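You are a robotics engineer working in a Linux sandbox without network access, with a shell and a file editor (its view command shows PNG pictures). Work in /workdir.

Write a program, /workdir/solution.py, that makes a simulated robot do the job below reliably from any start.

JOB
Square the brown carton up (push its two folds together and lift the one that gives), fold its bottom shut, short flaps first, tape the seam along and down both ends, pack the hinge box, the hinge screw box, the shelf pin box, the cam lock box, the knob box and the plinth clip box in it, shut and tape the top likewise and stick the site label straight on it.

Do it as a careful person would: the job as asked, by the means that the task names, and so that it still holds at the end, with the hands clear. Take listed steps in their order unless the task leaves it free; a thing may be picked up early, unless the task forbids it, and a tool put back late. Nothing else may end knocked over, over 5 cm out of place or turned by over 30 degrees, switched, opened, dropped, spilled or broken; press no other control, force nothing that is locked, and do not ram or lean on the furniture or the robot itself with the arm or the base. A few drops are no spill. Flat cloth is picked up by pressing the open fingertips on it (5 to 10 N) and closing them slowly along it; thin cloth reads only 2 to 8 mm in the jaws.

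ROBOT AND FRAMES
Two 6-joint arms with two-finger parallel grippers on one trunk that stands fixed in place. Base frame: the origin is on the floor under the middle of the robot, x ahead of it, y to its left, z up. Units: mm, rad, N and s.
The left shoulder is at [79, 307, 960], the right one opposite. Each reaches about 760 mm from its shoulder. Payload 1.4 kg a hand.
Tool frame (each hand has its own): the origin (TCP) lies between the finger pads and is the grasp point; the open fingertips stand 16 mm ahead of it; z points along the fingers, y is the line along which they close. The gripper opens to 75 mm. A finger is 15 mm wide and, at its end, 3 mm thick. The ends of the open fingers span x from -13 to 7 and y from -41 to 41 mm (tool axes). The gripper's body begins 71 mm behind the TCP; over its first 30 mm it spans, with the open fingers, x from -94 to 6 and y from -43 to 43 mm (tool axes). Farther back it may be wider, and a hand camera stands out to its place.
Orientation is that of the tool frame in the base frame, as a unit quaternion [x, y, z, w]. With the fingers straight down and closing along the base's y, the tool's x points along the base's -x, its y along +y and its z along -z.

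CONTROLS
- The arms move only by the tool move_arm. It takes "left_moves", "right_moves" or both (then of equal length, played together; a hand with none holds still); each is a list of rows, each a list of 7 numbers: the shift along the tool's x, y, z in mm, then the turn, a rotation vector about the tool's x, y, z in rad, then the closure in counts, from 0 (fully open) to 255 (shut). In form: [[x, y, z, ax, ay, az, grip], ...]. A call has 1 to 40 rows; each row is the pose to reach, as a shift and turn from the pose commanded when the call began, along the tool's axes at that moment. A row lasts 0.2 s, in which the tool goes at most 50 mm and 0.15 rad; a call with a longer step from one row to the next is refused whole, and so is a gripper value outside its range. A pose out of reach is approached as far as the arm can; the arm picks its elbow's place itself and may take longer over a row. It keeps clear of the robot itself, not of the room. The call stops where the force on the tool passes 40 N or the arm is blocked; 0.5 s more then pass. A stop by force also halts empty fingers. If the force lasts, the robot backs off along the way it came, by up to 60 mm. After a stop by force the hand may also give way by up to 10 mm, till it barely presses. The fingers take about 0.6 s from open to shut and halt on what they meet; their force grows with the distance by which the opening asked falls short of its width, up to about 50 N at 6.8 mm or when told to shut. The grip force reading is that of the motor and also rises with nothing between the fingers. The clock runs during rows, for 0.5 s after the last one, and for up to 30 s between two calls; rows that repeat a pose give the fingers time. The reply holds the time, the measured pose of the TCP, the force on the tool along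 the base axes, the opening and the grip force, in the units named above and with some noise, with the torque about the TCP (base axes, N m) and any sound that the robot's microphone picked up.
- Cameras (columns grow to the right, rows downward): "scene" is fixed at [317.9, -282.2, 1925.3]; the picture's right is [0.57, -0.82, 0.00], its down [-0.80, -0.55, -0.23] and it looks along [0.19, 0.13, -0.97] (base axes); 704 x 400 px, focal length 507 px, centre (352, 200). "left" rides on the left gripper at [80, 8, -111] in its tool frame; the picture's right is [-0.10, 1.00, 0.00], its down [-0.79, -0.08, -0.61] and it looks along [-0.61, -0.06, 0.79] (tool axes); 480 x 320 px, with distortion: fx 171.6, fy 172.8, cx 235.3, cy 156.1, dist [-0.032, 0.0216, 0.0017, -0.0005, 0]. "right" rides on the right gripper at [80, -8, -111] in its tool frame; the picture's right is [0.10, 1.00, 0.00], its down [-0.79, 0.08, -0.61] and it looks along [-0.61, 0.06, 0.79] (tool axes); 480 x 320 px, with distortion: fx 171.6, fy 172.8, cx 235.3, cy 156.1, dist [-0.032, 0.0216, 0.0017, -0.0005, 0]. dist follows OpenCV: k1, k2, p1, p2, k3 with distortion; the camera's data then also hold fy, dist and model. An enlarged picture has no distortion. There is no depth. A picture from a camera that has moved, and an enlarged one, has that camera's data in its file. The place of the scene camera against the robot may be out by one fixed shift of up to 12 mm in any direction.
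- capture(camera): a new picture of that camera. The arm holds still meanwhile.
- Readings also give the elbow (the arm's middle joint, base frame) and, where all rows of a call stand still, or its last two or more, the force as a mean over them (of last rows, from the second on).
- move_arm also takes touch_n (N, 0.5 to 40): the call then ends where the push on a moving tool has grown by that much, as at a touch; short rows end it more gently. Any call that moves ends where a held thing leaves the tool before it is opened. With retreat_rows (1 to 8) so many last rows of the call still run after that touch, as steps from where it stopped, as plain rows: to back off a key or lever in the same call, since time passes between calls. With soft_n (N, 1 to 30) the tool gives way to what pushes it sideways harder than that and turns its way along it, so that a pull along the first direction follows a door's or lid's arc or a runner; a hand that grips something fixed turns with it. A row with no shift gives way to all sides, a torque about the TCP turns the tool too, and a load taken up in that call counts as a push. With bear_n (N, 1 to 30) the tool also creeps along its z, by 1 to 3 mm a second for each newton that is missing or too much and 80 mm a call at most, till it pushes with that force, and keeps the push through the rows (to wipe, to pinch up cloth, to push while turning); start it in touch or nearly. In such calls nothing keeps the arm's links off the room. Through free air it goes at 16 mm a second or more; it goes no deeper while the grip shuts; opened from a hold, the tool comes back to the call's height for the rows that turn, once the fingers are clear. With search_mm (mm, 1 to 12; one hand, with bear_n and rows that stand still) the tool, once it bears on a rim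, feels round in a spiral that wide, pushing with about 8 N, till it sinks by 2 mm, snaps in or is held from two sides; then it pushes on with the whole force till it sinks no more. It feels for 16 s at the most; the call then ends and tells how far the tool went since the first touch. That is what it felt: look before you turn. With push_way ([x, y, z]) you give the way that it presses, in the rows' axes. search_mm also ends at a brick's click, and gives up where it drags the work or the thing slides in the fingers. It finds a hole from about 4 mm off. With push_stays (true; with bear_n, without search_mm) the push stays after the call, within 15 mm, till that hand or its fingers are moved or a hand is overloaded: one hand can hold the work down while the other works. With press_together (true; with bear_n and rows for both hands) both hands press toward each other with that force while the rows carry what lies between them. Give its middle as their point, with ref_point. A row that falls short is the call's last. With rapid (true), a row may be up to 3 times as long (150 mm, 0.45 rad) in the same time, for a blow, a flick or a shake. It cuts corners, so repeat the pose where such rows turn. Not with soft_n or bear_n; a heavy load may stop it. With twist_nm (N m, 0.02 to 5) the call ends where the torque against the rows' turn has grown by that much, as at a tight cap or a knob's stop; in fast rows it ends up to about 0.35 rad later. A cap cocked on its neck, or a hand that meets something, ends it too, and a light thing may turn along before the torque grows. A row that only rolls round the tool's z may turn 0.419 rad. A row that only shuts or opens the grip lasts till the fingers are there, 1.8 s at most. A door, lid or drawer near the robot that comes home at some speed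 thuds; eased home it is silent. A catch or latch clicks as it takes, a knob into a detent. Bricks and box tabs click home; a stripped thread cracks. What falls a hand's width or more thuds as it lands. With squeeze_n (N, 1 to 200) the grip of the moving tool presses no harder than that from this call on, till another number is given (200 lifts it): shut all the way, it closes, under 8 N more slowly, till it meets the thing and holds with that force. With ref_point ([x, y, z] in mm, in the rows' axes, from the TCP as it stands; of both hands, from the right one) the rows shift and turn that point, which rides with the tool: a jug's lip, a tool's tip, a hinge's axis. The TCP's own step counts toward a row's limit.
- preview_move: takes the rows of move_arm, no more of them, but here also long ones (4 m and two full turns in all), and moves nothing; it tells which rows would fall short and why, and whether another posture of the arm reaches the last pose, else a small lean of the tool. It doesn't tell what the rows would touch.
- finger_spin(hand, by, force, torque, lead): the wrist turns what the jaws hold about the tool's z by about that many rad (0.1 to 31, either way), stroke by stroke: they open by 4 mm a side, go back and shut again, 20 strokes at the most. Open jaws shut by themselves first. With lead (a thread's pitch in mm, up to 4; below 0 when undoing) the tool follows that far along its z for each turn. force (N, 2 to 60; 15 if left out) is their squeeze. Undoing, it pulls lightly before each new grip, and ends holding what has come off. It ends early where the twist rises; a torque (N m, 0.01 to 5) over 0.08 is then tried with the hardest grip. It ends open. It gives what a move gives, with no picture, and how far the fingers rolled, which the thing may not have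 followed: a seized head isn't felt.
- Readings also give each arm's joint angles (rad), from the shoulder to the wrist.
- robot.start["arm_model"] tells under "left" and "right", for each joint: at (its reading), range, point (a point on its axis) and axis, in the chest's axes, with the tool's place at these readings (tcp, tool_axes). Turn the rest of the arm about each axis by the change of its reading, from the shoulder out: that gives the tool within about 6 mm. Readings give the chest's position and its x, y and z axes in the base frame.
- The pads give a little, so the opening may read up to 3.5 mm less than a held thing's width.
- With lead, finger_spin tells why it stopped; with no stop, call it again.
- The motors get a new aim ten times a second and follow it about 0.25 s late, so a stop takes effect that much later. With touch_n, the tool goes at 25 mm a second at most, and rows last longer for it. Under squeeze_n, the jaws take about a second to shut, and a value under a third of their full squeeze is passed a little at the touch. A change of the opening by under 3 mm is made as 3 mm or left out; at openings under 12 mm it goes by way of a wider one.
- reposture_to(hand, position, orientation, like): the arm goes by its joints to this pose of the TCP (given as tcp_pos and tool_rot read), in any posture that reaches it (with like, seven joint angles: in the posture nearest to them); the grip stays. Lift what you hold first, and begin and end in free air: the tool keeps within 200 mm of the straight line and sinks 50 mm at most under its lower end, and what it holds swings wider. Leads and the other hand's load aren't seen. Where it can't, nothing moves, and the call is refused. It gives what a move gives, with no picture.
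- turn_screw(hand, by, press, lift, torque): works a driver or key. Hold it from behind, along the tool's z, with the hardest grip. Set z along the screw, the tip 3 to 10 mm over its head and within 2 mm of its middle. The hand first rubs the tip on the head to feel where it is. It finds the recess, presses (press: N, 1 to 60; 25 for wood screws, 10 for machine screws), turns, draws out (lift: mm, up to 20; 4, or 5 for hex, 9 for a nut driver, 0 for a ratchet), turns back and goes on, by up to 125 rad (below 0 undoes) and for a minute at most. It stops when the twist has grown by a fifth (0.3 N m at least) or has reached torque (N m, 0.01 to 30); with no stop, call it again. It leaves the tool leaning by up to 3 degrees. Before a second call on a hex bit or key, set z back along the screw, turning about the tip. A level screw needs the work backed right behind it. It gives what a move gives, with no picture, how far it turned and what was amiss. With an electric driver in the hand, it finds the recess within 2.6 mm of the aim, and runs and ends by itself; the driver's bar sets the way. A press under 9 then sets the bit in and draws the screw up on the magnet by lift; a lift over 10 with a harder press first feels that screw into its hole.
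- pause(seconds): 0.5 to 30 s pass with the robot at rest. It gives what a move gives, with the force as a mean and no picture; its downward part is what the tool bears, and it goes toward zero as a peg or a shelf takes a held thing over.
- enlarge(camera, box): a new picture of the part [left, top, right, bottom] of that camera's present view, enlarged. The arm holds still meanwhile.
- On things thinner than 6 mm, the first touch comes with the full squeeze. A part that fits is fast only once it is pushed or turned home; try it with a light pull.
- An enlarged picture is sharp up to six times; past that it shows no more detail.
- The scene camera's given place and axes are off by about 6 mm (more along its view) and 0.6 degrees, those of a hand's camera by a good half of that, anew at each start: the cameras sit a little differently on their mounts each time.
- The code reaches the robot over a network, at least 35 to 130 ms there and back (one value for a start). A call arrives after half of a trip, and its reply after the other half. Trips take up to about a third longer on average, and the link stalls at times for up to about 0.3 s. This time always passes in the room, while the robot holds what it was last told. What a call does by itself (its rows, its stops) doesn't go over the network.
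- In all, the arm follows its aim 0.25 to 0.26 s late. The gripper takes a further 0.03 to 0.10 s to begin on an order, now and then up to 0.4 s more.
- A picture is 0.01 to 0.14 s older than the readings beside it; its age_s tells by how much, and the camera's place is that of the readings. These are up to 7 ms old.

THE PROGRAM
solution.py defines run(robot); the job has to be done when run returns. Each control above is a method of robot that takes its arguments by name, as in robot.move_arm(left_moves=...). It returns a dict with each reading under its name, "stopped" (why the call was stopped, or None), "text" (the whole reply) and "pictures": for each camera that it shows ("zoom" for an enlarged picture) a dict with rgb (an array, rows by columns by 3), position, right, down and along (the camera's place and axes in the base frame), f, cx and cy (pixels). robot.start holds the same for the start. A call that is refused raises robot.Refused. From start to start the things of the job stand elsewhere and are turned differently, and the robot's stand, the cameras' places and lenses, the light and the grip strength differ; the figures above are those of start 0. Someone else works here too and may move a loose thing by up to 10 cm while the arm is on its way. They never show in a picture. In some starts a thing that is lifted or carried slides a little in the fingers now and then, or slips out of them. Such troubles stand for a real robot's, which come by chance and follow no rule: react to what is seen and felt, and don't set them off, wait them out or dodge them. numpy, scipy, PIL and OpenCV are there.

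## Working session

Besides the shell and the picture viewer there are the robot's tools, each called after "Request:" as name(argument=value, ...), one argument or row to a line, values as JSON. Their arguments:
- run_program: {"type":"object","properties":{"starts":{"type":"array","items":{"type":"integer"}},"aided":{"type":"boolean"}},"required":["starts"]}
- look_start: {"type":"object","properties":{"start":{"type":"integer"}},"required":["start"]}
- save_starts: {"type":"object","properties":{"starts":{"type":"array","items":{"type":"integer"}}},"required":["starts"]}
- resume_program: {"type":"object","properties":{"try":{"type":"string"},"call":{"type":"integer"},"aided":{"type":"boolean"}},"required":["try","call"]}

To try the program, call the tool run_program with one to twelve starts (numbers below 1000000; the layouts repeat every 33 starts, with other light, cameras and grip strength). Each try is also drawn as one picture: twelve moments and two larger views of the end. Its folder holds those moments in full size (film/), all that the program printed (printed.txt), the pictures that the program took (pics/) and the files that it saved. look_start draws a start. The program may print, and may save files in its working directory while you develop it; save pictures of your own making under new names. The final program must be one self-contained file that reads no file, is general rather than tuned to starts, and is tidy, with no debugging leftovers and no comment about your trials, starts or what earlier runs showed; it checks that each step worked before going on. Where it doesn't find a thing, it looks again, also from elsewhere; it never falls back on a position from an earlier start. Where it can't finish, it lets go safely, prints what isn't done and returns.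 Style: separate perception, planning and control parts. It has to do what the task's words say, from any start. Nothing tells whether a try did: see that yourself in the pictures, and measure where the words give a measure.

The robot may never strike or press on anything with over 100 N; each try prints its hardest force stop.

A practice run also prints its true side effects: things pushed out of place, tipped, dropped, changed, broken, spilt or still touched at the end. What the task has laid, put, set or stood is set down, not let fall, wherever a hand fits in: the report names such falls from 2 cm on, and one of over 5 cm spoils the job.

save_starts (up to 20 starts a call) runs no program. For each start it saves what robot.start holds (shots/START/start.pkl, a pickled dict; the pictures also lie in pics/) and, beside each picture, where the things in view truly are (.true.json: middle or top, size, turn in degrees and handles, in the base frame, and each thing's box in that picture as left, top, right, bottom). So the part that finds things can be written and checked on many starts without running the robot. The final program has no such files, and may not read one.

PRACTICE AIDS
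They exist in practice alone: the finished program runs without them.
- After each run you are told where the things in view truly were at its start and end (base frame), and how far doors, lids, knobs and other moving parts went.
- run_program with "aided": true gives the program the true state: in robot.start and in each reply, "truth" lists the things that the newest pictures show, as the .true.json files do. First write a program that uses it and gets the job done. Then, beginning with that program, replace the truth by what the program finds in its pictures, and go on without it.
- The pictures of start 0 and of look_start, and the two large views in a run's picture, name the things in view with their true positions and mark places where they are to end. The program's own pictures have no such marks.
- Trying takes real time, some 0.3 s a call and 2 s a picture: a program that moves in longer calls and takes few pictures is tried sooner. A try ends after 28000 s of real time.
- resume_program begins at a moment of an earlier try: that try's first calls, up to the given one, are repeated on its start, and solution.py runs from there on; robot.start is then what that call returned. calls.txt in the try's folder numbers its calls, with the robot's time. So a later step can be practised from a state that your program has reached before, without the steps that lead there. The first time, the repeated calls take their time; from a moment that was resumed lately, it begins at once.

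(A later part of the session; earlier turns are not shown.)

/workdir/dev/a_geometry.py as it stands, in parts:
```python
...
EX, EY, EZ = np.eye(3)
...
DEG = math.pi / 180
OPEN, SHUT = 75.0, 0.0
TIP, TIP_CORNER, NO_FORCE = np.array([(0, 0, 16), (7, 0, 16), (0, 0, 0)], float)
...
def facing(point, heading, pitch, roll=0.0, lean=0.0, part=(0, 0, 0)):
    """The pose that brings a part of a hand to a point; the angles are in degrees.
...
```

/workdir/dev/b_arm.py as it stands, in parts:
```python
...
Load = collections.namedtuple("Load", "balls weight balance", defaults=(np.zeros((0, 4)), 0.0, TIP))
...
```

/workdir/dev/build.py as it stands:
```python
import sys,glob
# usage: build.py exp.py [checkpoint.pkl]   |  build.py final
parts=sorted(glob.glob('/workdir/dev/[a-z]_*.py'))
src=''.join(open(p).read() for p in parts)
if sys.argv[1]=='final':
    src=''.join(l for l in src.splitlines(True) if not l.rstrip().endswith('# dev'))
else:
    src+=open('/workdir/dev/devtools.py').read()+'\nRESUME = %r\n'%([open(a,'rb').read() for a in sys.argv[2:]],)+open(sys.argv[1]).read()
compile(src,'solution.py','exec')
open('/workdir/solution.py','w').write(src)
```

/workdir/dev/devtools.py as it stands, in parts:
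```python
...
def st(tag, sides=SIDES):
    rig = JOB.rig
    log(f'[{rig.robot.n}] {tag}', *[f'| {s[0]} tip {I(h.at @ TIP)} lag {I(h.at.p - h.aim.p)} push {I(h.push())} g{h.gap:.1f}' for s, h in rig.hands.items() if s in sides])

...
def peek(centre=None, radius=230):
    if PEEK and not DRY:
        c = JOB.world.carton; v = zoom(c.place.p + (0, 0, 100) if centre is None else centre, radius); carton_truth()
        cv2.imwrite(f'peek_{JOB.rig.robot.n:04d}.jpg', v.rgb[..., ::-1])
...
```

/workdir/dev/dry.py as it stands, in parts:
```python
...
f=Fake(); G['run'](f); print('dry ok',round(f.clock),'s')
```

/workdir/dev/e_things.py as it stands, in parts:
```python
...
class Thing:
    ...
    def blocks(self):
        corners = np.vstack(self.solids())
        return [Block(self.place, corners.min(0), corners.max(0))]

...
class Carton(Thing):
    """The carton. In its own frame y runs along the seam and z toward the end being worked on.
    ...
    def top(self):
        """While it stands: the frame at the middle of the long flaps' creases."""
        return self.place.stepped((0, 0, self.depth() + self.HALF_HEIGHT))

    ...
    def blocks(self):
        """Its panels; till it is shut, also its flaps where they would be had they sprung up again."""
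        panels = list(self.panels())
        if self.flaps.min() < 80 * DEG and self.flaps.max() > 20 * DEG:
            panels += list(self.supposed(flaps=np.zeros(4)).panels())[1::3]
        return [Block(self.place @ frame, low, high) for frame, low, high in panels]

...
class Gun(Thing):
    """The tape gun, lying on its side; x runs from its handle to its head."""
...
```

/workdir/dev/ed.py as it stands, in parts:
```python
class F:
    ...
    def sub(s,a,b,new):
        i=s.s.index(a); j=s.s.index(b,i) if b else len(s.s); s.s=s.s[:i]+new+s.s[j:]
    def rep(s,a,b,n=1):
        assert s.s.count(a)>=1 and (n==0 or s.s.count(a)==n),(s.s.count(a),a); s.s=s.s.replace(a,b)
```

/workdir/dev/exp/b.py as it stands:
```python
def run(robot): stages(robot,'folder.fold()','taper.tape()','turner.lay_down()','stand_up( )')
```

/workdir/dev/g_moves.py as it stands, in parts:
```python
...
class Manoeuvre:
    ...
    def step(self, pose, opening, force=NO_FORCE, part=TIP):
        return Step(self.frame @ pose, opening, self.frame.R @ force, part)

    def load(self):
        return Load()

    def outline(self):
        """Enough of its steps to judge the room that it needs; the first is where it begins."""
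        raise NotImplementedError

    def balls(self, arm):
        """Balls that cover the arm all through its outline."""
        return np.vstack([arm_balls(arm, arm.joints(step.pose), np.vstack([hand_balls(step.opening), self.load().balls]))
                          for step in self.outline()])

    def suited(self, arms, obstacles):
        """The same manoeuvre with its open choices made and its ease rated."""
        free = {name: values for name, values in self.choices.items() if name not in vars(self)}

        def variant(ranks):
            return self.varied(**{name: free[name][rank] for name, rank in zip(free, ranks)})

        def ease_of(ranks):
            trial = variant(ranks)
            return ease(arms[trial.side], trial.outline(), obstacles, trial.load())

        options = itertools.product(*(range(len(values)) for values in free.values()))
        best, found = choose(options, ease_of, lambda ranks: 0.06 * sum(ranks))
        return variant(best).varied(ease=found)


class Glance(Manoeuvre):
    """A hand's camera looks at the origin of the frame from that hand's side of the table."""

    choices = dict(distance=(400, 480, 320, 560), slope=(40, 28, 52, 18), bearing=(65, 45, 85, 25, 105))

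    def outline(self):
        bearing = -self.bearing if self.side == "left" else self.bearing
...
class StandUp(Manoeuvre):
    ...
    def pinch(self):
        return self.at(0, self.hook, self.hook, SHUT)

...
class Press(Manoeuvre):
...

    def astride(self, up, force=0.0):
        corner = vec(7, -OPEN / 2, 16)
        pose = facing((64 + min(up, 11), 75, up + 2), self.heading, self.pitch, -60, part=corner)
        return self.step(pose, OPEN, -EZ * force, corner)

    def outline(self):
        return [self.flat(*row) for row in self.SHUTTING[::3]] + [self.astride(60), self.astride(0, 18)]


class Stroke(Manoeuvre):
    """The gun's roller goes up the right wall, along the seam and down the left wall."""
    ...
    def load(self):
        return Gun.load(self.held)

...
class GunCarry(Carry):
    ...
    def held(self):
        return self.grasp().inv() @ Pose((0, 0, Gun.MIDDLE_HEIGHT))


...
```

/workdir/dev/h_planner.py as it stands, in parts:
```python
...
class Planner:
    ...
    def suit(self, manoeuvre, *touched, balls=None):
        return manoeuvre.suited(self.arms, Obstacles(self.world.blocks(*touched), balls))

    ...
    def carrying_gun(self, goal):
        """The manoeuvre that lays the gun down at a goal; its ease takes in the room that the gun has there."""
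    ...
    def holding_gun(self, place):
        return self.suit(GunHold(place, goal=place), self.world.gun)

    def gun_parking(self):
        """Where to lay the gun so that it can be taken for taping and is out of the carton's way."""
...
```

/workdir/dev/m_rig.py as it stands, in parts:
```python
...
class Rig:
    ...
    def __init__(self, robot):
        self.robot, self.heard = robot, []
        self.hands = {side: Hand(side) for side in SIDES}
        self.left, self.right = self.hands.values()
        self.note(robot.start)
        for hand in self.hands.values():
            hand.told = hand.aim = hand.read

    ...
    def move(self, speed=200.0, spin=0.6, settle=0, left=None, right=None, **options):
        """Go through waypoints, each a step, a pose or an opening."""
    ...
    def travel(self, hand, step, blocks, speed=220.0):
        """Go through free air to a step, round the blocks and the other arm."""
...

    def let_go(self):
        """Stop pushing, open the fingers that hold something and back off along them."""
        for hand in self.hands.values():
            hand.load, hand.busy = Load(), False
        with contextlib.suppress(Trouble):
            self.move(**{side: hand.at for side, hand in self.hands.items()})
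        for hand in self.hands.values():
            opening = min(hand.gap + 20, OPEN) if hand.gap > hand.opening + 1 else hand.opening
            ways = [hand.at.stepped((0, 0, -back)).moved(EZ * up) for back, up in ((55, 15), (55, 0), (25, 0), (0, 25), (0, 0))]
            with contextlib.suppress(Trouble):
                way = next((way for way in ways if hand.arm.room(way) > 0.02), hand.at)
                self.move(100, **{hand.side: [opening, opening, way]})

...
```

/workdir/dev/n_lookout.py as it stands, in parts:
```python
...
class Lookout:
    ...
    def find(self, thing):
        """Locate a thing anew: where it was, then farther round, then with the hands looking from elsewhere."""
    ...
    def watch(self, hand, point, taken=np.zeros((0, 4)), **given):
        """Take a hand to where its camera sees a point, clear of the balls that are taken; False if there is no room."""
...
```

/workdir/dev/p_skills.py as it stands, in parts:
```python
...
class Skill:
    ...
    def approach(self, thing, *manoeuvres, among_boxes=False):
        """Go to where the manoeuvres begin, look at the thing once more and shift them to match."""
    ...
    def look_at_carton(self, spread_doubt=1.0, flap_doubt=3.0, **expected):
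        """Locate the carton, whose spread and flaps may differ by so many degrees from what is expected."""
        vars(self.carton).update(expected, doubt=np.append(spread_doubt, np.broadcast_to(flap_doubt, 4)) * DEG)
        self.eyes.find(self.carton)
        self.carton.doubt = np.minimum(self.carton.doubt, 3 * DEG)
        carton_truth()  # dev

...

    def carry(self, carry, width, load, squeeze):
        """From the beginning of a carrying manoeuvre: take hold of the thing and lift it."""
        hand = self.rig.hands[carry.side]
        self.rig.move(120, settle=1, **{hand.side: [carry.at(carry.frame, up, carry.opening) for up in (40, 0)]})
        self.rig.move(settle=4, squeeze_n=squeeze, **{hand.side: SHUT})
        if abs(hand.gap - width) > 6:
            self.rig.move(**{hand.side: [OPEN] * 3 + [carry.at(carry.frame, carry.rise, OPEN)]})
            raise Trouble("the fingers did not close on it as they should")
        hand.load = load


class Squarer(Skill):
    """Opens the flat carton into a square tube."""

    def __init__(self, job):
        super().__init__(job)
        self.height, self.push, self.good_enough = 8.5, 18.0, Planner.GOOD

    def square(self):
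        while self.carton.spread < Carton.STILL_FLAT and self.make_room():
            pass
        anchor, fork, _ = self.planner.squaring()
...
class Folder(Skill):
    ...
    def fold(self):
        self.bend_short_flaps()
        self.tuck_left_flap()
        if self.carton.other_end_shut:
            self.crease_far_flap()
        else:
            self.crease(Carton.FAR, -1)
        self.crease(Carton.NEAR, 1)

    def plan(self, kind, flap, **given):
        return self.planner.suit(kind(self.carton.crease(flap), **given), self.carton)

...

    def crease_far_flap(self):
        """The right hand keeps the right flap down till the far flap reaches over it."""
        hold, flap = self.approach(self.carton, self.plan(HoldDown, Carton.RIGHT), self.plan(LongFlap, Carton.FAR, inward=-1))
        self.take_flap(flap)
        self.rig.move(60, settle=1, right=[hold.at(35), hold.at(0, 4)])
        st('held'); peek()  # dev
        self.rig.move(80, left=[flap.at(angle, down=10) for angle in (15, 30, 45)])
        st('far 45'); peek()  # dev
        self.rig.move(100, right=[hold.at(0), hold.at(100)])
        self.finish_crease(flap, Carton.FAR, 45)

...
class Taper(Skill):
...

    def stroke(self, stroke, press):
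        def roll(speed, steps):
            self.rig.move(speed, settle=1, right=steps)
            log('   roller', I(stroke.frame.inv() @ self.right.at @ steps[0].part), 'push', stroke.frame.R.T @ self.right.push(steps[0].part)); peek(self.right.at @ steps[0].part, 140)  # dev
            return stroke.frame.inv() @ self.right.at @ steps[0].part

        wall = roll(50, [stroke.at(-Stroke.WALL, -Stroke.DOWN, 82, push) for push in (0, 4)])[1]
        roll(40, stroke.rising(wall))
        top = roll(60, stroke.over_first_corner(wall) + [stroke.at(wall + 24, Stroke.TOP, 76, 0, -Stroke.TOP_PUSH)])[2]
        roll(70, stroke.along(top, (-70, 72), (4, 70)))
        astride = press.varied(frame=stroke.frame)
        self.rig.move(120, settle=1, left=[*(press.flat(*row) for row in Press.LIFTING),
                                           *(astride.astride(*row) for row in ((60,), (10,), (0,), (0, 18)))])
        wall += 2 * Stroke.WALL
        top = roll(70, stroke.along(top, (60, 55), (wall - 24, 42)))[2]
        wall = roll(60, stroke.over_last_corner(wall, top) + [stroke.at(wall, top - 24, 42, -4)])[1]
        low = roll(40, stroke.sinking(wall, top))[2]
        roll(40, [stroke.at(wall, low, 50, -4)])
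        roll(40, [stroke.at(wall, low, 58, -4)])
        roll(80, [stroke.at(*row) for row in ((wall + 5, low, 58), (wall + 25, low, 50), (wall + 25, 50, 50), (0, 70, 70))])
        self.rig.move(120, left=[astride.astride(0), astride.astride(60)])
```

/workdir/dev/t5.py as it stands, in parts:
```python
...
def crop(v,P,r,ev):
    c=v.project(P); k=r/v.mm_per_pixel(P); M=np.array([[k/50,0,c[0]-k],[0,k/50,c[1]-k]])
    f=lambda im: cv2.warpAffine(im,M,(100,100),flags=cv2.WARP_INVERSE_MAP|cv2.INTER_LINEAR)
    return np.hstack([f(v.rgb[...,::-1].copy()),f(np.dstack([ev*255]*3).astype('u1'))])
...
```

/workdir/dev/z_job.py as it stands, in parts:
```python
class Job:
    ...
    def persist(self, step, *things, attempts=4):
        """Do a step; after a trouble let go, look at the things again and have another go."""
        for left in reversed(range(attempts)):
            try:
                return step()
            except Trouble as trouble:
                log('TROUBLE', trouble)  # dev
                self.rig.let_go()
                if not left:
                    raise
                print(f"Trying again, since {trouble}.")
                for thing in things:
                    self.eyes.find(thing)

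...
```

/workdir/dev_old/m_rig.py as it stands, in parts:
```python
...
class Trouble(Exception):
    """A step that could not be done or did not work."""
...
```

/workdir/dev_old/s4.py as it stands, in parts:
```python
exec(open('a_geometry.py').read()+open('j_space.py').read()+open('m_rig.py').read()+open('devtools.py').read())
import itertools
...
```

```bash
cd /workdir && ls dev_old/exp; grep -n "cp_pressed\|'pressed'" -r dev_old/exp | head; cat dev_old/exp/g2.py | head -60; python3 -c "
from PIL import Image
im=Image.open('/workdir/runs/061_start7/film/11_349s.png'); print(im.size); w,h=im.size; im.crop((int(w*.35),int(h*.35),int(w*.85),int(h*.95))).resize((1056,720),Image.LANCZOS).save('/tmp/m.png')"
```

```text
e1.py
e2.py
e3.py
e4.py
e5.py
e6.py
e6b.py
e7.py
e8.py
e9.py
f1.py
f2.py
f3.py
f4.py
f5.py
g1.py
g2.py
g3.py
g4.py
h1.py
k1.py
lib1.py
lib2.py
lib3.py
lib4.py
dev_old/exp/f5.py:11:    checkpoint(rig,'pressed',K=top_truth(rig))
dev_old/exp/g2.py:7:    checkpoint(rig,'pressed',held=held,K=K)
dev_old/exp/lib2.py:46:    rig.move(left=[H(70),H(55,6),H(35,10),pressing(K,20,11,5,60,-72,6,60),pressing(K,0,13),pressing(K,0,19)],speed=80,settle=1); look('pressed')
def run(robot):
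    rig,X=begin(robot); K=X['K']; held=X['held']
    B=world7()
    def look(tag,p=(400,-230,920),r=170):
        st(rig,tag); zoom(rig,p,r); carton_truth(rig); gun_log(rig,K,held)
    press_long(rig,B,K,look); K=top_truth(rig); log(rig.robot.truth.get('red tape gun'))
    checkpoint(rig,'pressed',held=held,K=K)
    A=lambda *a,**k: gun_at(K,held,*a,**k)
    rig.move(right=[A(-190,20,82),A(-165,-48,82)],speed=100,settle=1); look('before')
    rig.move(right=[A(-136,-48,82),A(-136,-48,82,3)],speed=40,settle=1); look('touch')
    rig.move(right=[A(-136,0,82,3)],speed=40,settle=1); look('up')
    rig.move(right=[A(-132,10,80,2,-1),A(-124,14,78,2,-3),A(-60,14,70,2,-5)],speed=40,settle=1); look('top')
    rig.move(right=[A(0,14,65,2,-5)],speed=40,settle=1); look('mid'); zoom(rig,K@(0,-70,0),80)
    checkpoint(rig,'mid',held=held,K=K)
(640, 400)
```

View /tmp/m.png

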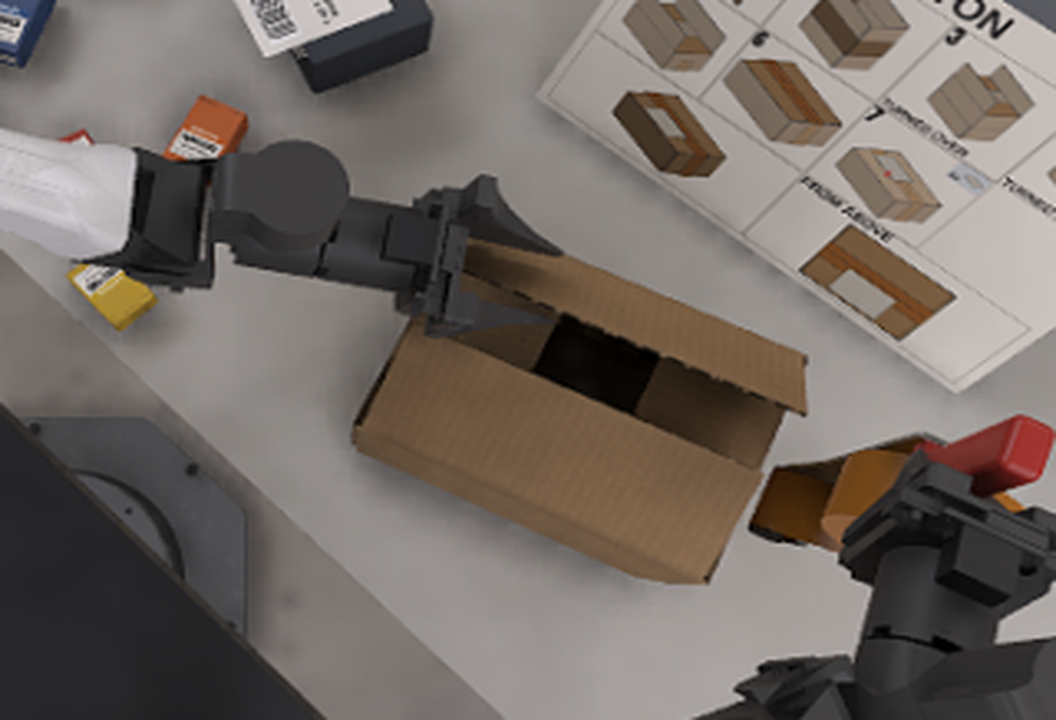

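```bash
cd /workdir && cat dev/e_things.py | sed -n 1,330p; sed -n '/^def facing/,/^$/p' dev/a_geometry.py
```

```text
# ======================================================================================
# Perception: the things of the job
# ======================================================================================

TABLE_HEIGHT = 740.0


class Thing:
    """Something on the table. Its place is a level frame on the table, or None while unknown."""

    colours = ()
    spacing, grid, enough = 4.0, 3.0, 0.45
    turns = np.arange(-48, 49, 8) * DEG

    def __init__(self, name, solids=()):
        self.name, self.shape, self.place = name, list(solids), None

    def solids(self):
        """Convex solids, as corners in the frame of its place, that make up what is seen of it."""
        return self.shape

    def corners(self):
        return self.place @ np.vstack(self.solids())

    def blocks(self):
        corners = np.vstack(self.solids())
        return [Block(self.place, corners.min(0), corners.max(0))]

    def supposed(self, **changes):
        """A copy of it as it would be after these changes."""
        twin = copy.copy(self)
        vars(twin).update(changes)
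        return twin

    def evidence(self, view):
        return view.likeness(*self.colours)

    def fit(self, sights, frame):
        def solids_of(values):
            return [Pose.flat(*values[:2], frame.p[2], values[2]) @ solid for solid in self.solids()]
        return fit_shape(sights, solids_of, (*frame.p[:2], frame.yaw), (30, 30, 0.5), spacing=self.spacing)

    def adopt(self, values, height):
        self.place = Pose.flat(*values[:2], height, values[2])

    def sights(self, views):
        return [(view, self.evidence(view)) for view in views]

    def spot(self, views, centre, half, yaws):
        """Search a wide part of the table and take the best match as its rough place; False if there is none."""
        score, place = search_shape(self.sights(views), self.solids(), centre, half, yaws, 1.5 * self.grid)[0]
        self.place = place if score > 0.0 else None
        self.last = round(score, 2)  # dev
        return self.place is not None

    def locate(self, views, centre, half, yaws):
        """Search the views round a point of the table; True if it was clearly made out there."""
        sights = self.sights(views)
        found = search_shape(sights, self.solids(), centre, half, yaws, self.grid)
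        fits = [self.fit(sights, frame) for score, frame in found[:3] if score > 0.05]
        last = [round(float(x), 2) for x in (found[0][0], *[fit.agreement for fit in fits])]; was = self.place  # dev
        fits = [fit for fit in fits if fit.agreement > self.enough and fit.spread[:2].max() < 2.0]
        if fits:
            self.adopt(max(fits, key=lambda fit: fit.agreement).values, centre[2])
        seen(self, was, views, last, fits)  # dev
        return bool(fits)


class Box(Thing):
    """A small printed box with rounded edges; x lies along its length."""

    KINDS = (("knob box", "black", (76, 46, 38)), ("hinge box", "blue", (78, 52, 36)),
             ("cam lock box", "green", (74, 50, 34)), ("plinth clip box", "orange", (68, 44, 34)),
             ("hinge screw box", "red", (70, 46, 32)), ("shelf pin box", "yellow", (62, 42, 28)))
    turns = np.arange(-90, 90, 15) * DEG

    def __init__(self, name, colour, size):
        super().__init__(name, [cuboid((-0.5,) * 3, (0.5,) * 3) * np.subtract(size, 1.5) + EZ * size[2] / 2])
        self.lookalikes = []
        self.colours, (self.length, self.width, self.height) = (colour,), size

    def evidence(self, view):
        """Its colour, with the gaps that its print leaves filled."""
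        colour = super().evidence(view)
        for corners in self.lookalikes:
            fill_hull(colour, view.project(corners), 0.0)
        filled = np.zeros_like(colour)
        for outline in cv2.findContours((colour > 0.6).astype(np.uint8), cv2.RETR_EXTERNAL, cv2.CHAIN_APPROX_SIMPLE)[0]:
            middle, radius = cv2.minEnclosingCircle(outline)
            if radius * view.mm_per_pixel(view.at_height(middle, TABLE_HEIGHT + 30)) < 70:
                fill_hull(filled, outline[:, 0], 0.8)
        return np.maximum(colour, filled)

    def missing_from(self, view):
        """True if its place is open to view and it isn't there."""
        pixels = view.project(plane_grid(self.place.moved(EZ * self.height), (self.length / 2.5, self.width / 2.5), 4))
        seen = sample(view.hidden, pixels, 1.0) < 0.5
        return seen.mean() > 0.3 and sample(self.evidence(view), pixels)[seen].mean() < 0.45


class Carton(Thing):
    """The carton. In its own frame y runs along the seam and z toward the end being worked on.

    While it lies, that end faces the robot. Its spread is the angle between its walls, and its
    flaps are the angles of the left, right, near and far flap of that end.
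    """

    HALF_LENGTH, HALF_WIDTH, HALF_HEIGHT, FLAP = 122.0, 87.0, 51.0, 85.0
    LEFT, RIGHT, NEAR, FAR = range(4)
    STILL_FLAT = 10 * DEG
    colours = ("brown",)
    spacing, grid = 8.0, 5.0

    def __init__(self):
        super().__init__("carton")
        self.lying, self.other_end_shut = True, False
        self.spread, self.flaps = 2 * DEG, np.zeros(4)
        self.doubt = np.full(5, 0.01)

    def depth(self):
        """From the middle of its walls to its other end."""
        return self.HALF_HEIGHT + (2 if self.other_end_shut else self.FLAP)

    def middle(self):
        """Its own frame, in that of its place."""
        if self.lying:
            return Pose((0, 0, 4 + 85 * math.sin(self.spread)), turn(EY, -math.pi / 2))
        return Pose((0, 0, self.depth()))

    def base(self):
        """While it lies: the frame under the middle of the wall that rests on the table."""
        return self.place.stepped((0, 85 * math.cos(self.spread), 0))

    def opened(self, spread, shift):
        """While it lies: how it would be with another spread, and shifted to the right."""
        return self.supposed(spread=spread, place=self.base().stepped((0, -shift - 85 * math.cos(spread), 0)))

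    def laid_down(self, edge):
        """How it would lie with its shut end away from the robot and the end of its lowest flap at this frame."""
        return self.supposed(lying=True, other_end_shut=True, spread=math.pi - self.spread, flaps=np.zeros(4),
                             place=edge.stepped((self.FLAP + self.HALF_HEIGHT, 0, 0)))

    def top(self):
        """While it stands: the frame at the middle of the long flaps' creases."""
        return self.place.stepped((0, 0, self.depth() + self.HALF_HEIGHT))

    def crease(self, flap):
        """While it stands: the frame at the middle of a flap's crease, turned like its wall."""
        across, along = self.spans()
        x, y, _ = (along, -along, -across, across)[flap]
        short = flap in (self.LEFT, self.RIGHT)
        return self.top() @ Pose.flat(x, y, -4 * short, (self.spread - math.pi / 2) * short)

    def spans(self):
        """From its middle to the far wall and to the left wall."""
        sine = math.sin(self.spread)
        return vec(2 + 84 * sine, -85 * math.cos(self.spread), 0), EY * (120 + sine)

    def panels(self):
        """Each wall with its two flaps: their frames in that of its place, and two corners of each."""
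        across, along = self.spans()
        for centre, half, height, flap in zip((along, -along, -across, across), (across, -across, along, -along),
                                              (47, 47, 51, 51), self.flaps):
            wall, width = self.middle() @ Pose.aimed(centre, EZ, half), np.linalg.norm(half)
            leaf = (3 - width, -2, 0), (width - 3, 2, self.FLAP)
            yield wall, (-width, -2, -height), (width, 2, height)
            yield wall @ Pose((0, 0, height), turn(EX, flap)), *leaf
            yield wall @ Pose((0, 0, -height), turn(EX, math.pi / (1 + self.other_end_shut))), *leaf

    def solids(self):
        return [frame @ cuboid(low, high) for frame, low, high in self.panels()]

    def blocks(self):
        """Its panels; till it is shut, also its flaps where they would be had they sprung up again."""
        panels = list(self.panels())
        if self.flaps.min() < 80 * DEG and self.flaps.max() > 20 * DEG:
            panels += list(self.supposed(flaps=np.zeros(4)).panels())[1::3]
        return [Block(self.place @ frame, low, high) for frame, low, high in panels]

    def screens(self, eye, point):
        """The corners of each panel that may hide a point from an eye."""
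        frames = [(self.place @ frame, cuboid(low, high)) for frame, low, high in self.panels()]
        return [frame @ corners for frame, corners in frames if np.prod((frame.inv() @ [eye, point])[:, 1]) < 0]

    def balls(self):
        """Small balls all over its board, in the base frame."""
        grids = [self.place @ frame @ list(itertools.product(np.linspace(low[0], high[0], 7), [0], np.linspace(low[2], high[2], 3)))
                 for frame, low, high in self.panels()]
        return balls_at(np.vstack(grids), 3.0)

    def fit(self, sights, frame):
        def solids_of(values):
            place = Pose.flat(*values[:2], frame.p[2], values[2])
            return [place @ solid for solid in self.supposed(spread=values[3], flaps=values[4:]).solids()]
        return fit_shape(sights, solids_of, (*frame.p[:2], frame.yaw, self.spread, *self.flaps),
                         (30, 30, 0.3, *self.doubt), (20, 12, 6, 3), self.spacing)

    def adopt(self, values, height):
        super().adopt(values, height)
        self.spread, self.flaps = values[3], values[4:]


class Gun(Thing):
    """The tape gun, lying on its side; x runs from its handle to its head."""

    MIDDLE_HEIGHT, HANDLE_Y = 30.0, -20.0
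    ROLL, ROLL_RADIUS, ROLLER, ROLLER_RADIUS = vec(31.5, 5, 0), 53.0, vec(136, -55.5, 0), 12.0
    WEIGHT, BALANCE = 4.6, vec(10, 0, 0)
    colours = ("scarlet", "amber")
    spacing, grid = 6.0, 4.0

    def __init__(self):
        roll = np.vstack([ring(self.ROLL_RADIUS, 24) + self.ROLL + EZ * z for z in (6, 54.5)])
        super().__init__("tape gun", [roll, cuboid((-156, -31, 18), (-31, -9, 45))])
        self.taken_from = None

    @property
    def home(self):
        return self.taken_from or self.place

    def frame(self):
        return self.place.stepped((0, 0, self.MIDDLE_HEIGHT))

    @classmethod
    def load(cls, frame):
        """The gun as the load of a hand in whose tool frame it has this frame."""
        balls = [balls_at(ring(26, 6) + cls.ROLL, 33), balls_at([cls.ROLLER + EZ * z for z in (-16, 0, 16)], 14),
                 [(100, -35, -8, 20)], balls_at([(x, cls.HANDLE_Y, 0) for x in range(-50, -150, -30)], 18)]
        return Load(placed(frame, np.vstack(balls)), cls.WEIGHT, frame @ cls.BALANCE)

    def blocks(self):
        return [Block(self.place, (-158, -32, 0), (-20, 0, 46)), Block(self.place, (-20, -45, 0), (82, 57, 58)),
                Block(self.place, (80, -70, 0), (150, -20, 58))]


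class Label(Thing):
    """The site label on its feeder; x runs along it, away from its free end."""

    LENGTH, WIDTH, HEIGHT = 114.0, 76.0, 75.0
    FEEDER = (-34, -61, 0), (86, 61, 75)
    enough = 0.5

    def __init__(self):
        super().__init__("site label", [cuboid((-57, -38, self.HEIGHT), (57, 38, self.HEIGHT + 0.3))])

    def evidence(self, view):
        """White paper, with its print filled in."""
        red, blue, light = view.tone
        paper = ramp(light, -0.45, 0.15) * ramp(np.hypot(red, blue), 0.25, 0.15)
        size = 2 * round(3.0 / view.mm_per_pixel(view.at_height(view.size / 2, 800))) + 1
        return cv2.morphologyEx(paper.astype(np.float32), cv2.MORPH_CLOSE, np.ones((min(size, 21),) * 2, np.uint8))

    def blocks(self):
        return [Block(self.place, *self.FEEDER), Block(self.place, (-57, -38, 70), (0, 38, 76))]


class Card(Thing):
    """The leaning instruction card, known by its brown drawings; x points to its back."""

    LEAN = Pose((0, 0, 0), turn(EY, 27 * DEG))
    DRAWINGS = ((148, 226), (49, 234), (-52, 237), (-151, 239), (148, 142), (49, 145), (-52, 135), (100, 53), (-102, 49))
    grid = 4.0

    def __init__(self):
        disc = Pose.aimed((0, 0, 0), EX, EY) @ ring(28)
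        super().__init__("instruction card", [self.LEAN @ (disc + (0, y, z)) for y, z in self.DRAWINGS])

    def evidence(self, view):
        red, blue, _ = view.tone
        return (ramp(red, 0.02, 0.06) * ramp(blue, -0.03, -0.09)).astype(np.float32)

    def blocks(self):
        return [Block(self.place @ self.LEAN, (-5, -215, 0), (60, 215, 302))]


def table_colour(views, height):
    """The colour of the table: the commonest light grey where the work lies."""
    colours = []
    for view in views:
        pixels = view.project(plane_grid(Pose((500, -170, height)), (130, 420), 6))
        colours.append(sample(view.rgb, pixels)[sample(view.hidden, pixels, 1.0) < 0.1].astype(float))
    colours = np.vstack(colours)
    return np.median(colours[(np.ptp(colours, axis=1) < 0.27 * colours.max(1)) & (colours.max(1) > 60)], 0)


def table_edge(views, height, things):
    """The x of the table's near edge: the line, near the nearest thing, at which plain table ends in most views."""
    nearest = min(thing.corners()[:, 0].min() + 35 * isinstance(thing, Carton) for thing in things)
    points = plane_grid(Pose((nearest - 45, -150, height)), (55, 450), 2)
    steps = np.zeros(points.shape[1])
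    for view in views:
        pixels, hidden = view.project(points), view.hidden.copy()
        for thing in things:
            fill_hull(hidden, view.project(thing.corners()))
        red, blue, light = tone = np.array([sample(part.astype(np.float32), pixels) for part in view.tone])
        plain = ndimage.minimum_filter1d(sample(hidden, pixels, 1.0) < 0.1, 9, axis=1)
        plain &= np.roll((np.hypot(red, blue) < 0.08) & (np.abs(light) < 0.4), -5, axis=1)
        change = np.sum(np.clip(ndimage.gaussian_filter1d(tone, 1.0, axis=2, order=1), -0.03, 0.03) * plain, 1)
        steps += np.sqrt(np.linalg.norm(change, axis=0))
    return points[0, np.argmax(steps), 0]


class World:
    """What is known of the table and the things on it."""

    STAND = (Block(Pose(), (-70, -410, 800), (170, 410, 892)), Block(Pose(), (-70, -35, 800), (0, 35, 1800)),
             Block(Pose(), (5, 245, 870), (115, 355, 990)), Block(Pose(), (5, -355, 870), (115, -245, 990)))

    def __init__(self):
        self.height, self.edge = TABLE_HEIGHT, 170.0
        self.carton, self.gun, self.label, self.card = Carton(), Gun(), Label(), Card()
        self.boxes = [Box(*kind) for kind in Box.KINDS]
        self.surveyed = False

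    def things(self):
        return [thing for thing in (self.carton, self.gun, self.label, self.card, *self.boxes) if thing.place]

    def blocks(self, *without):
        """Everything that the arms have to keep clear of; before the survey, all that might be there."""
        table, names = Pose((0, 0, self.height)), [thing.name for thing in without]
        blocks = [Block(table, (170, -1100, -60), (1100, 700, 0 if self.surveyed else 95)), *self.STAND]
        if not self.card.place:
            blocks += [Block(table, (580, -600, 0), (1000, 150, 280))]
        return blocks + [block for thing in self.things() if thing.name not in names for block in thing.blocks()]
def facing(point, heading, pitch, roll=0.0, lean=0.0, part=(0, 0, 0)):
    """The pose that brings a part of a hand to a point; the angles are in degrees.
```

```bash
cd /workdir && cat dev/c_space.py; sed -n '/^def facing/,$p' dev/a_geometry.py
```

```text
# ======================================================================================
# Planning: room for the arms, and ways through it
# ======================================================================================

class Block:
    """An obstacle in the shape of a box."""

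    def __init__(self, frame, low, high):
        self.pose, self.half = frame.stepped(np.add(low, high) / 2), np.subtract(high, low) / 2


FINGER_BALLS = np.array([(4, 13, 3), (-4, 13, 3), (3, -3, 4), (-22, -3, 4), (0, -22, 7), (-38, -22, 7),
                         (-4, -46, 12), (-35, -48, 14), (-60, -48, 13), (-84, -52, 11)], float)
HAND_BALLS = np.array([(-44, 0, -90, 32), (-44, 0, -125, 32), (-12, 24, -74, 19), (-12, -24, -74, 19),
                       (-77, 24, -74, 19), (-77, -24, -74, 19), (-80, 0, -88, 16),
                       (10, 0, -112, 12), (45, 0, -112, 12), (80, 0, -112, 21)], float)


def hand_balls(gap):
    """Balls (x, y, z, radius) that cover a hand, in its tool frame; the fingertips come first."""
    x, z, radius = np.repeat(FINGER_BALLS, 2, axis=0).T
    y = (gap / 2 + radius) * np.tile([1, -1], len(FINGER_BALLS))
    return np.vstack([np.column_stack([x, y, z, radius]), HAND_BALLS])


def placed(pose, balls):
    return np.column_stack([pose @ balls[:, :3], balls[:, 3]])


LINK_BALLS = ((1, np.array([(0, 0, 180, 44), (0, 0, 264, 50)])),
              (2, np.array([(37, 0, 60, 38), (86, 0, 60, 38), (135, 0, 60, 38), (191, 0, 60, 38), (245, 0, 60, 45)])),
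              (3, np.array([(74, 0, 0, 40), (74, 0, 65, 42)])))


def arm_balls(arm, q, hand):
    """Balls that cover an arm and what its hand is made of or holds, in the base frame."""
    frames, tool = arm.chain(q)
    return np.vstack([placed(tool, hand)] + [placed(frames[joint], balls) for joint, balls in LINK_BALLS])


def arm_parts(arm, q, tool, gap):
    """Groups of balls whose hulls hide what lies behind an arm; the fingers and the palm come first."""
    frames, hand = arm.chain(q)[0], placed(tool, hand_balls(gap))
    upper, fore, wrist = (placed(frames[joint], balls) for joint, balls in LINK_BALLS)
    return [hand[0:20:2], hand[1:20:2], hand[12:27], hand[27:], np.vstack([hand[20:22], wrist[:1]]),
            np.vstack([wrist, fore[-1:]]), np.vstack([fore, upper[-1:]]), np.vstack([upper, (*arm.base, 55)])]


def balls_at(points, radius):
    return np.column_stack([points, np.full(len(points), radius)])


class Obstacles:
    """Blocks and balls to keep clear of."""

    def __init__(self, blocks, balls=None):
        self.axes = np.array([block.pose.R for block in blocks])
        self.shifts = np.array([[block.pose.p @ block.pose.R] for block in blocks])
        self.halves, self.balls = np.array([[block.half] for block in blocks]), balls

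    def gaps(self, balls):
        """The distance of each ball from the nearest obstacle."""
        beyond = np.abs(balls[:, :3] @ self.axes - self.shifts) - self.halves
        gaps = (np.linalg.norm(np.maximum(beyond, 0), axis=-1) + np.minimum(beyond.max(-1), 0)).min(0)
        if self.balls is not None:
            gaps = np.minimum(gaps, (spatial.distance.cdist(balls[:, :3], self.balls[:, :3]) - self.balls[:, 3]).min(1))
        return gaps - balls[:, 3]


def plan_way(arm, start, goal, hand, obstacles, margin):
    """Tool poses along a free way by the joints; near its ends it may be as tight as they are."""
    ends = [arm.joints(start), arm.joints(goal)]
    if ends[0] is None or ends[1] is None:
        return None
    end_balls = [arm_balls(arm, q, hand) for q in ends]
    end_gaps = [obstacles.gaps(balls) for balls in end_balls]

    def steps(a, b):
        return np.linspace(a, b, 2 + int(np.abs((b - a) * vec(1, 1, 0.9, 0.6, 0.5, 0.4)).max() / 0.04))[1:]

    def free(q):
        balls = arm_balls(arm, q, hand)
        wanted = min([margin] + [gaps.min() - 2 + 0.1 * np.abs(balls - near).max() for gaps, near in zip(end_gaps, end_balls)])
        return obstacles.gaps(balls).min() >= wanted

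    def open_between(a, b):
        line = steps(a, b)
        return all(free(line[k]) for k in sorted(range(len(line)), key=lambda k: k % 4))

    def candidates():
        for rise in (60, 130, 220):
            for pose in (start, goal):
                yield pose.moved(EZ * rise)
                yield pose.stepped((0, 0, -0.6 * rise)).moved(EZ * 0.5 * rise)
        chance = np.random.default_rng(0)
        for _ in range(500):
            pose = start.toward(goal, np.clip(chance.uniform(-0.3, 1.3), 0, 1))
            spread = chance.uniform(0.2, 1)
            shift = (chance.normal(0, 110, 3) + EZ * chance.uniform(0, 300)) * spread
            yield Pose(pose.p + shift, spun(chance.normal(0, 0.5 * spread, 3)) @ pose.R)

    def search():
        if open_between(*ends):
            return ends
        trees = [[[ends[0]]], [[ends[1]]]]
        for pose in candidates():
            if arm.room(pose) < 0.03 or not free(arm.joints(pose)):
                continue
            q, joined = arm.joints(pose), []
            for tree in trees:
                nearest = sorted(tree[1:], key=lambda branch: np.abs(branch[-1] - q).max())[:3]
                branch = next((b for b in tree[:1] + nearest if open_between(b[-1], q)), None)
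                if branch is not None:
                    tree.append(branch + [q])
                    joined.append(branch)
            if len(joined) == 2:
                return joined[0] + [q] + joined[1][::-1]
        return None

    corners = search()
    if corners is None:
        return None
    return [arm.chain(q)[1] for a, b in zip(corners, corners[1:]) for q in steps(a, b)]


def wanted_gaps(balls):
    return np.clip(0.6 * balls[:, 3], 6, 25)


def ease(arm, steps, obstacles, load=Load()):
    """How comfortable these steps are: 1 with good room at the joints and round the arm, 0 with none."""
    score = 1.0
    for step in steps:
        score = min(score, arm.room(step.pose) / (12 * DEG))
        if score < 0:
            return score - 1
    for step in steps:
        balls = arm_balls(arm, arm.joints(step.pose), np.vstack([hand_balls(step.opening), load.balls]))
        room = (obstacles.gaps(balls) / wanted_gaps(balls)).min()
        score = min(score, room, arm.room(arm.aim(step, load)) / (6 * DEG))
        if score < -1:
            return -1.0
    return score


def choose(options, ease_of, cost):
    """The option that is easiest, less its cost; and its ease."""
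    best, best_value, best_ease = None, -math.inf, -math.inf
    for option in sorted(options, key=cost):
        if 1 - cost(option) <= best_value:
            break
        found = ease_of(option)
        if found - cost(option) > best_value:
            best, best_value, best_ease = option, found - cost(option), found
    return best, best_ease
def facing(point, heading, pitch, roll=0.0, lean=0.0, part=(0, 0, 0)):
    """The pose that brings a part of a hand to a point; the angles are in degrees.

    At pitch 90 the fingers point down, at roll 0 the camera is underneath, and the lean is a last
    turn about the x axis.
    """
    level = Pose.aimed(point, EX, -EZ).R @ turn(EZ, roll * DEG)
    axes = turn(EX, lean * DEG) @ turn(EZ, heading * DEG) @ turn(EY, pitch * DEG) @ level
    return Pose(point, axes).stepped(np.negative(part))


def ring(radius, count=12):
    angles = np.arange(count) * 2 * math.pi / count
    return radius * np.column_stack([np.cos(angles), np.sin(angles), np.zeros(count)])


def cuboid(low, high):
    return np.array(list(itertools.product(*zip(low, high))), float)
```

```bash
cd /workdir/dev
python3 - <<'E'
from ed import F
with F('g_moves.py') as f:
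    f.sub('''    def outline(self):
        return [self.at(0, 40, out=60)''','''    def astride(self''','''    def outline(self):
        return [self.at(self.start, 40, out=60), self.at(self.start, down=10), self.at(80, down=10),
                self.at(self.end, 20, out=60)]


class Clasp(Manoeuvre):
    """The open right hand comes down on the long flaps, one fingertip on each."""

    choices = dict(pitch=(90, 84, 78, 72), roll=(90, -90), along=(-40, -70))

    def at(self, up, force=0.0, opening=OPEN):
        pose = facing((min(up, 48) / 6, self.along, up + 2), 0, self.pitch - up / 10, self.roll, part=TIP)
        return self.step(pose, opening, -EZ * force)

    def outline(self):
        return [self.at(100), self.at(48), self.at(0, 19, 45)]


class Press(Manoeuvre):
    """The open left hand presses both long flaps shut, and later holds the carton by its far edge."""

    side, choices = "left", dict(heading=(-105, -95, -115), pitch=(15, 25))

    def flat(self, up, force=0.0):
        return self.step(facing((0, 70, up + 2), -75, 15, part=TIP_CORNER), 45, -EZ * force, TIP_CORNER)

    def changing(self):
        return [self.flat(0, 5), self.flat(25), self.step(facing((60, 90, 52), -85, 15, part=TIP_CORNER), OPEN),
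                *(self.astride(*row) for row in ((60,), (10,), (0,), (0, 18)))]

''')
    f.rep("return [self.flat(*row) for row in self.SHUTTING[::3]] + [self.astride(60), self.astride(0, 18)]",
          "return [self.flat(40), self.flat(0, 19), self.astride(60), self.astride(0, 18)]")
with F('e_things.py') as f:
    f.rep("self.name, self.shape, self.place = name, list(solids), None","self.name, self.shape, self.place = name, list(solids), None")
    f.rep("""    turns = np.arange(-48, 49, 8) * DEG

    def __init__""","""    turns = np.arange(-48, 49, 8) * DEG
    carried = False

    def __init__""")
    f.rep("return [thing for thing in (self.carton, self.gun, self.label, self.card, *self.boxes) if thing.place]",
          "things = (self.carton, self.gun, self.label, self.card, *self.boxes)\n        return [thing for thing in things if thing.place and not thing.carried]")
with F('m_rig.py') as f:
    f.sub("    def let_go(self):","        for hand in self.hands.values():\n            opening",'''    def let_go(self, hands):
        """Stop pushing, open the fingers that hold something and back off along them."""
        for hand in hands:
            hand.load, hand.busy = Load(), False
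        with contextlib.suppress(Trouble):
            self.move(**{hand.side: hand.at for hand in hands})
''')
    f.rep("        for hand in self.hands.values():\n            opening","        for hand in hands:\n            opening")
with F('z_job.py') as f:
    f.rep('''        for left in reversed(range(attempts)):''','''        hands = [hand for hand in self.rig.hands.values() if not hand.busy]
        for left in reversed(range(attempts)):''')
    f.rep("self.rig.let_go()","self.rig.let_go(hands)")
    f.rep("""                for thing in things:
""","""                for thing in things:
                    thing.carried = False
""")
with F('p_skills.py') as f:
    f.sub("    def carry(self, carry","\n\nclass Squarer",'''    def pick(self, thing, carry, width, load, squeeze):
        """From the beginning of a carrying manoeuvre: take hold of the thing."""
        hand = self.rig.hands[carry.side]
        self.rig.move(120, settle=1, **{hand.side: [carry.at(carry.frame, up, carry.opening) for up in (40, 0)]})
        self.rig.move(settle=4, squeeze_n=squeeze, **{hand.side: SHUT})
        if abs(hand.gap - width) > 6:
            self.rig.move(**{hand.side: [OPEN] * 3 + [carry.at(carry.frame, carry.rise, OPEN)]})
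            raise Trouble(f"the fingers did not close on the {thing.name} as they should")
        hand.load, hand.busy, thing.carried = load, True, True

    def put(self, thing, carry, place):
        """From above a place: set the thing down there and rise."""
        hand = self.rig.hands[carry.side]
        self.rig.move(60, settle=2, **{hand.side: carry.at(place, 0, SHUT)})
        hand.load, hand.busy, thing.carried, thing.place = Load(), False, False, place
        self.rig.move(**{hand.side: [carry.at(place, 0, SHUT), *[carry.opening] * 3, carry.at(place, carry.rise, carry.opening)]})
''')
    f.rep("""            self.crease(Carton.FAR, -1)
        self.crease(Carton.NEAR, 1)
""","""            self.crease()
""")
    f.sub("    def crease_far_flap(self):","    def stroke(self",'''    def long_flap(self, which, end):
        inward = 1 if which == Carton.NEAR else -1
        return self.plan(LongFlap, which, inward=inward, start=self.carton.flaps[which] / DEG, end=end)

    def crease_far_flap(self):
        """The right hand keeps the right flap down till the far flap reaches over it."""
        hold, flap = self.approach(self.carton, self.plan(HoldDown, Carton.RIGHT), self.long_flap(Carton.FAR, 38))
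        self.take_flap(flap)
        self.rig.move(60, settle=1, right=[hold.at(35), hold.at(0, 4)])
        st('held'); peek()  # dev
        self.rig.move(80, left=[flap.at(angle, down=10) for angle in np.linspace(flap.start, 45, 4)])
        st('far 45'); peek()  # dev
        self.rig.move(100, right=[hold.at(0), hold.at(100)])
        self.finish_crease(flap, 45)

    def crease(self):
        self.eyes.watch(self.right, self.carton.top().p)
        flap, = self.approach(self.carton, self.long_flap(Carton.FAR, 38))
        self.take_flap(flap)
        self.finish_crease(flap, flap.start)

    def take_flap(self, flap):
        self.rig.move(100, left=flap.at(flap.start, 40))
        self.pinch(self.left, flap.at(flap.start), 35, flap.outline()[:1])
        self.rig.move(80, left=flap.at(flap.start, down=10))

    def finish_crease(self, flap, angle):
        self.rig.move(80, settle=3, left=[flap.at(each, down=10) for each in np.linspace(angle, 80, 7)])
        st('80', ['left']); peek()  # dev
        self.rig.move(80, left=[flap.at(each, down=down) for each, down in ((70, 8), (60, 5), (50, 2), (40, 0))])
        self.rig.move(100, left=[20.0, 20.0, flap.outline()[-1]])
        self.carton.flaps[[Carton.RIGHT, Carton.FAR]] = 84 * DEG, 40 * DEG
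        self.look_at_carton(3, (3, 3, 10, 10))

    def shut(self):
        """Bring both long flaps down; the left hand stays pressing them."""
        clasp = self.planner.suit(Clasp(self.carton.top()), self.carton)
        clasp, flap = self.approach(self.carton, clasp, self.long_flap(Carton.NEAR, 72))
        self.take_flap(flap)
        self.rig.move(80, left=[flap.at(each, down=10) for each in np.linspace(flap.start, flap.end, 7)])
        self.carton.flaps[Carton.NEAR] = 40 * DEG
        self.rig.move(60, settle=2, right=[clasp.at(*row) for row in ((48, 0), (32, 6), (17, 8))])
        st('clasp'); peek()  # dev
        self.rig.move(100, left=[flap.at(flap.end), 20.0, flap.outline()[-1]], right=clasp.at(17, 14))
        self.rig.move(60, settle=1, right=clasp.at(0, 19, 45))
        st('flat'); peek()  # dev
        self.right.busy = True
        self.look_at_carton(3, 2, flaps=np.full(4, math.pi / 2))
        press = self.planner.suit(Press(self.carton.top()), self.carton)
        self.rig.travel(self.left, press.flat(40), self.world.blocks())
        self.rig.move(100, settle=1, left=[press.flat(0), press.flat(0, 19)], right=[clasp.at(0, force, 45) for force in (19, 0)])
        self.rig.move(right=clasp.at(60, 0, 45))
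        self.left.busy, self.right.busy = True, False
        st('pressed', ['left']); peek()  # dev


class Taper(Skill):
    """Handles the tape gun."""

    HANDLE_WIDTH = 22.0

    def take(self, manoeuvre):
        carry, = self.approach(self.gun, manoeuvre)
        self.gun.taken_from = self.gun.home
        self.pick(self.gun, carry, self.HANDLE_WIDTH, Gun.load(carry.held()), 200)
        return carry

    def lay_gun(self, goal):
        carry = self.take(self.planner.carrying_gun(goal))
        self.rig.move(80, right=[carry.at(place, 18, SHUT) for place in (carry.frame, goal)])
        self.put(self.gun, carry, goal)
        self.eyes.find(self.gun)

    def park_gun(self):
        self.lay_gun(self.planner.gun_parking())

    def lift_gun(self):
        hold = self.take(self.planner.holding_gun(self.gun.place))
        self.rig.move(60, right=hold.at(hold.frame, hold.rise, SHUT))
        st('gun up', ['right'])  # dev
        return hold

    def tape(self):
        hold = self.job.persist(self.lift_gun, self.gun)
        stroke, = self.approach(self.carton, self.planner.suit(Stroke(self.carton.top(), held=hold.held()), self.carton))
        self.stroke(stroke, self.planner.suit(Press(stroke.frame), self.carton))
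        self.left.busy = False
        self.rig.travel(self.right, hold.at(hold.frame, hold.rise, SHUT), self.world.blocks())
        self.put(self.gun, hold, hold.frame)
        self.eyes.find(self.gun)
        self.look_at_carton(3, 5)

''')
    f.sub("        astride = press.varied","        wall += 2","        self.rig.move(120, settle=1, left=press.changing())\n")
    f.rep("[astride.astride(0), astride.astride(60)]","[press.astride(0), press.astride(60)]")
E
echo "def run(robot): stages(robot,'folder.shut()','taper.tape()','turner.lay_down()','stand_up( )')" > exp/b.py
python3 build.py exp/b.py ../runs/061_start7/cp_fold.pkl && OMP_NUM_THREADS=1 python3 dry.py 7 | tail -12; grep -c . ../runs/061_start7/calls.txt; head -2 ../runs/061_start7/calls.txt
```

```text
plan Clasp(84 -90 -40) 1.00 LongFlap(12) 1.00
plan GunHold(105) 1.00
plan Stroke() 1.00
plan LayDown(80 80 48) 1.00 LayDown(50 60 48) 1.00
plan StandUp(35 80 -90) 1.00
dry ok 145 s
192
1 3.9 s move_arm
2 4.7 s reposture_to
```

Request:
resume_program(
  try="061_start7",
  call=178,
  aided=true,
)

```text
start 7: the program ran to its end; ended at 468 s after 93 calls; force stops 0; side effects: none; picture: runs/062_start7/film.png
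truly, at the start (base frame, mm): brown carton middle [411.0, -120.0, 742.0], turned -90.0 degrees; hinge box middle [405.0, 319.0, 758.0], turned -64.0 degrees; brown carton inside top [366.0, -120.0, 828.0], turned -90.0 degrees; hinge screw box middle [342.0, 158.0, 756.0], turned 165.0 degrees; shelf pin box middle [289.0, 64.0, 754.0], turned 177.0 degrees; cam lock box middle [524.0, 317.0, 757.0], turned -144.0 degrees; knob box middle [295.0, 280.0, 759.0], turned 122.0 degrees; plinth clip box middle [437.0, 108.0, 757.0], turned -72.0 degrees; site label middle [580.0, 127.0, 815.0], turned -111.0 degrees; brown carton left bottom flap middle [321.0, -84.0, 749.0], turned to 0.0 degrees (shut 90.0, open 0.0); brown carton front bottom flap middle [317.0, -119.0, 742.0], turned to 0.0 degrees (shut 90.0, open 0.0); brown carton left wall middle [411.0, -85.0, 749.0], turned to 2.0 degrees (shut 90.0, open 0.0); brown carton back bottom flap middle [316.0, -289.0, 752.0], turned to 0.0 degrees (shut 90.0, open 0.0); brown carton left top flap middle [501.0, -86.0, 749.0], turned to 0.0 degrees (shut 90.0, open 0.0); brown carton front top flap middle [505.0, -121.0, 742.0], turned to 0.0 degrees (shut 90.0, open 0.0); brown carton back wall middle [410.0, -290.0, 752.0], turned to 178.0 degrees (shut 90.0, open 0.0)
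truly, at the end (base frame, mm): brown carton middle [515.0, -229.0, 792.0], turned -67.0 degrees; hinge box middle [405.0, 319.0, 758.0], turned -64.0 degrees; brown carton inside top [435.0, -263.0, 748.0], turned -67.0 degrees; hinge screw box middle [342.0, 158.0, 756.0], turned 165.0 degrees; shelf pin box middle [289.0, 64.0, 754.0], turned 177.0 degrees; cam lock box middle [524.0, 317.0, 757.0], turned -144.0 degrees; knob box middle [295.0, 280.0, 759.0], turned 122.0 degrees; plinth clip box middle [437.0, 108.0, 757.0], turned -72.0 degrees; site label middle [580.0, 127.0, 815.0], turned -111.0 degrees; brown carton front top flap middle [514.0, -229.0, 886.0], turned to 0.5 degrees (shut 90.0, open 0.0); brown carton left top flap middle [389.0, -153.0, 882.0], turned to -0.2 degrees (shut 90.0, open 0.0); brown carton right top flap middle [483.0, -378.0, 882.0], turned to 0.2 degrees (shut 90.0, open 0.0); brown carton back top flap middle [357.0, -302.0, 886.0], turned to -0.0 degrees (shut 90.0, open 0.0); brown carton left wall middle [389.0, -153.0, 792.0], turned to 87.8 degrees (shut 90.0, open 0.0); brown carton right wall middle [483.0, -378.0, 792.0], turned to 87.8 degrees (shut 90.0, open 0.0); brown carton front bottom flap middle [475.0, -246.0, 742.0], turned to 90.2 degrees (shut 90.0, open 0.0)
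truly, parts that move: brown carton left bottom flap turns from 90 (shut) to 0 (open) degrees: 0 at the start, 0 to 160.9 on the way, 90 at the end; brown carton front bottom flap turns from 90 (shut) to 0 (open) degrees: 0 at the start, -1.5 to 90.3 on the way, 90.2 at the end; brown carton left wall turns from 90 (shut) to 0 (open) degrees: 2 at the start, 2 to 88.1 on the way, 87.8 at the end; brown carton back bottom flap turns from 90 (shut) to 0 (open) degrees: 0 at the start, -5.8 to 90.3 on the way, 90.3 at the end; brown carton left top flap turns from 90 (shut) to 0 (open) degrees: 0 at the start, -0.2 to 0 on the way, -0.2 at the end; brown carton front top flap turns from 90 (shut) to 0 (open) degrees: 0 at the start, -7.5 to 6.9 on the way, 0.5 at the end; brown carton back wall turns from 90 (shut) to 0 (open) degrees: 178 at the start, 91.9 to 178 on the way, 92.2 at the end; brown carton right wall turns from 90 (shut) to 0 (open) degrees: 85.3 at the start, 83 to 87.9 on the way, 87.8 at the end
```

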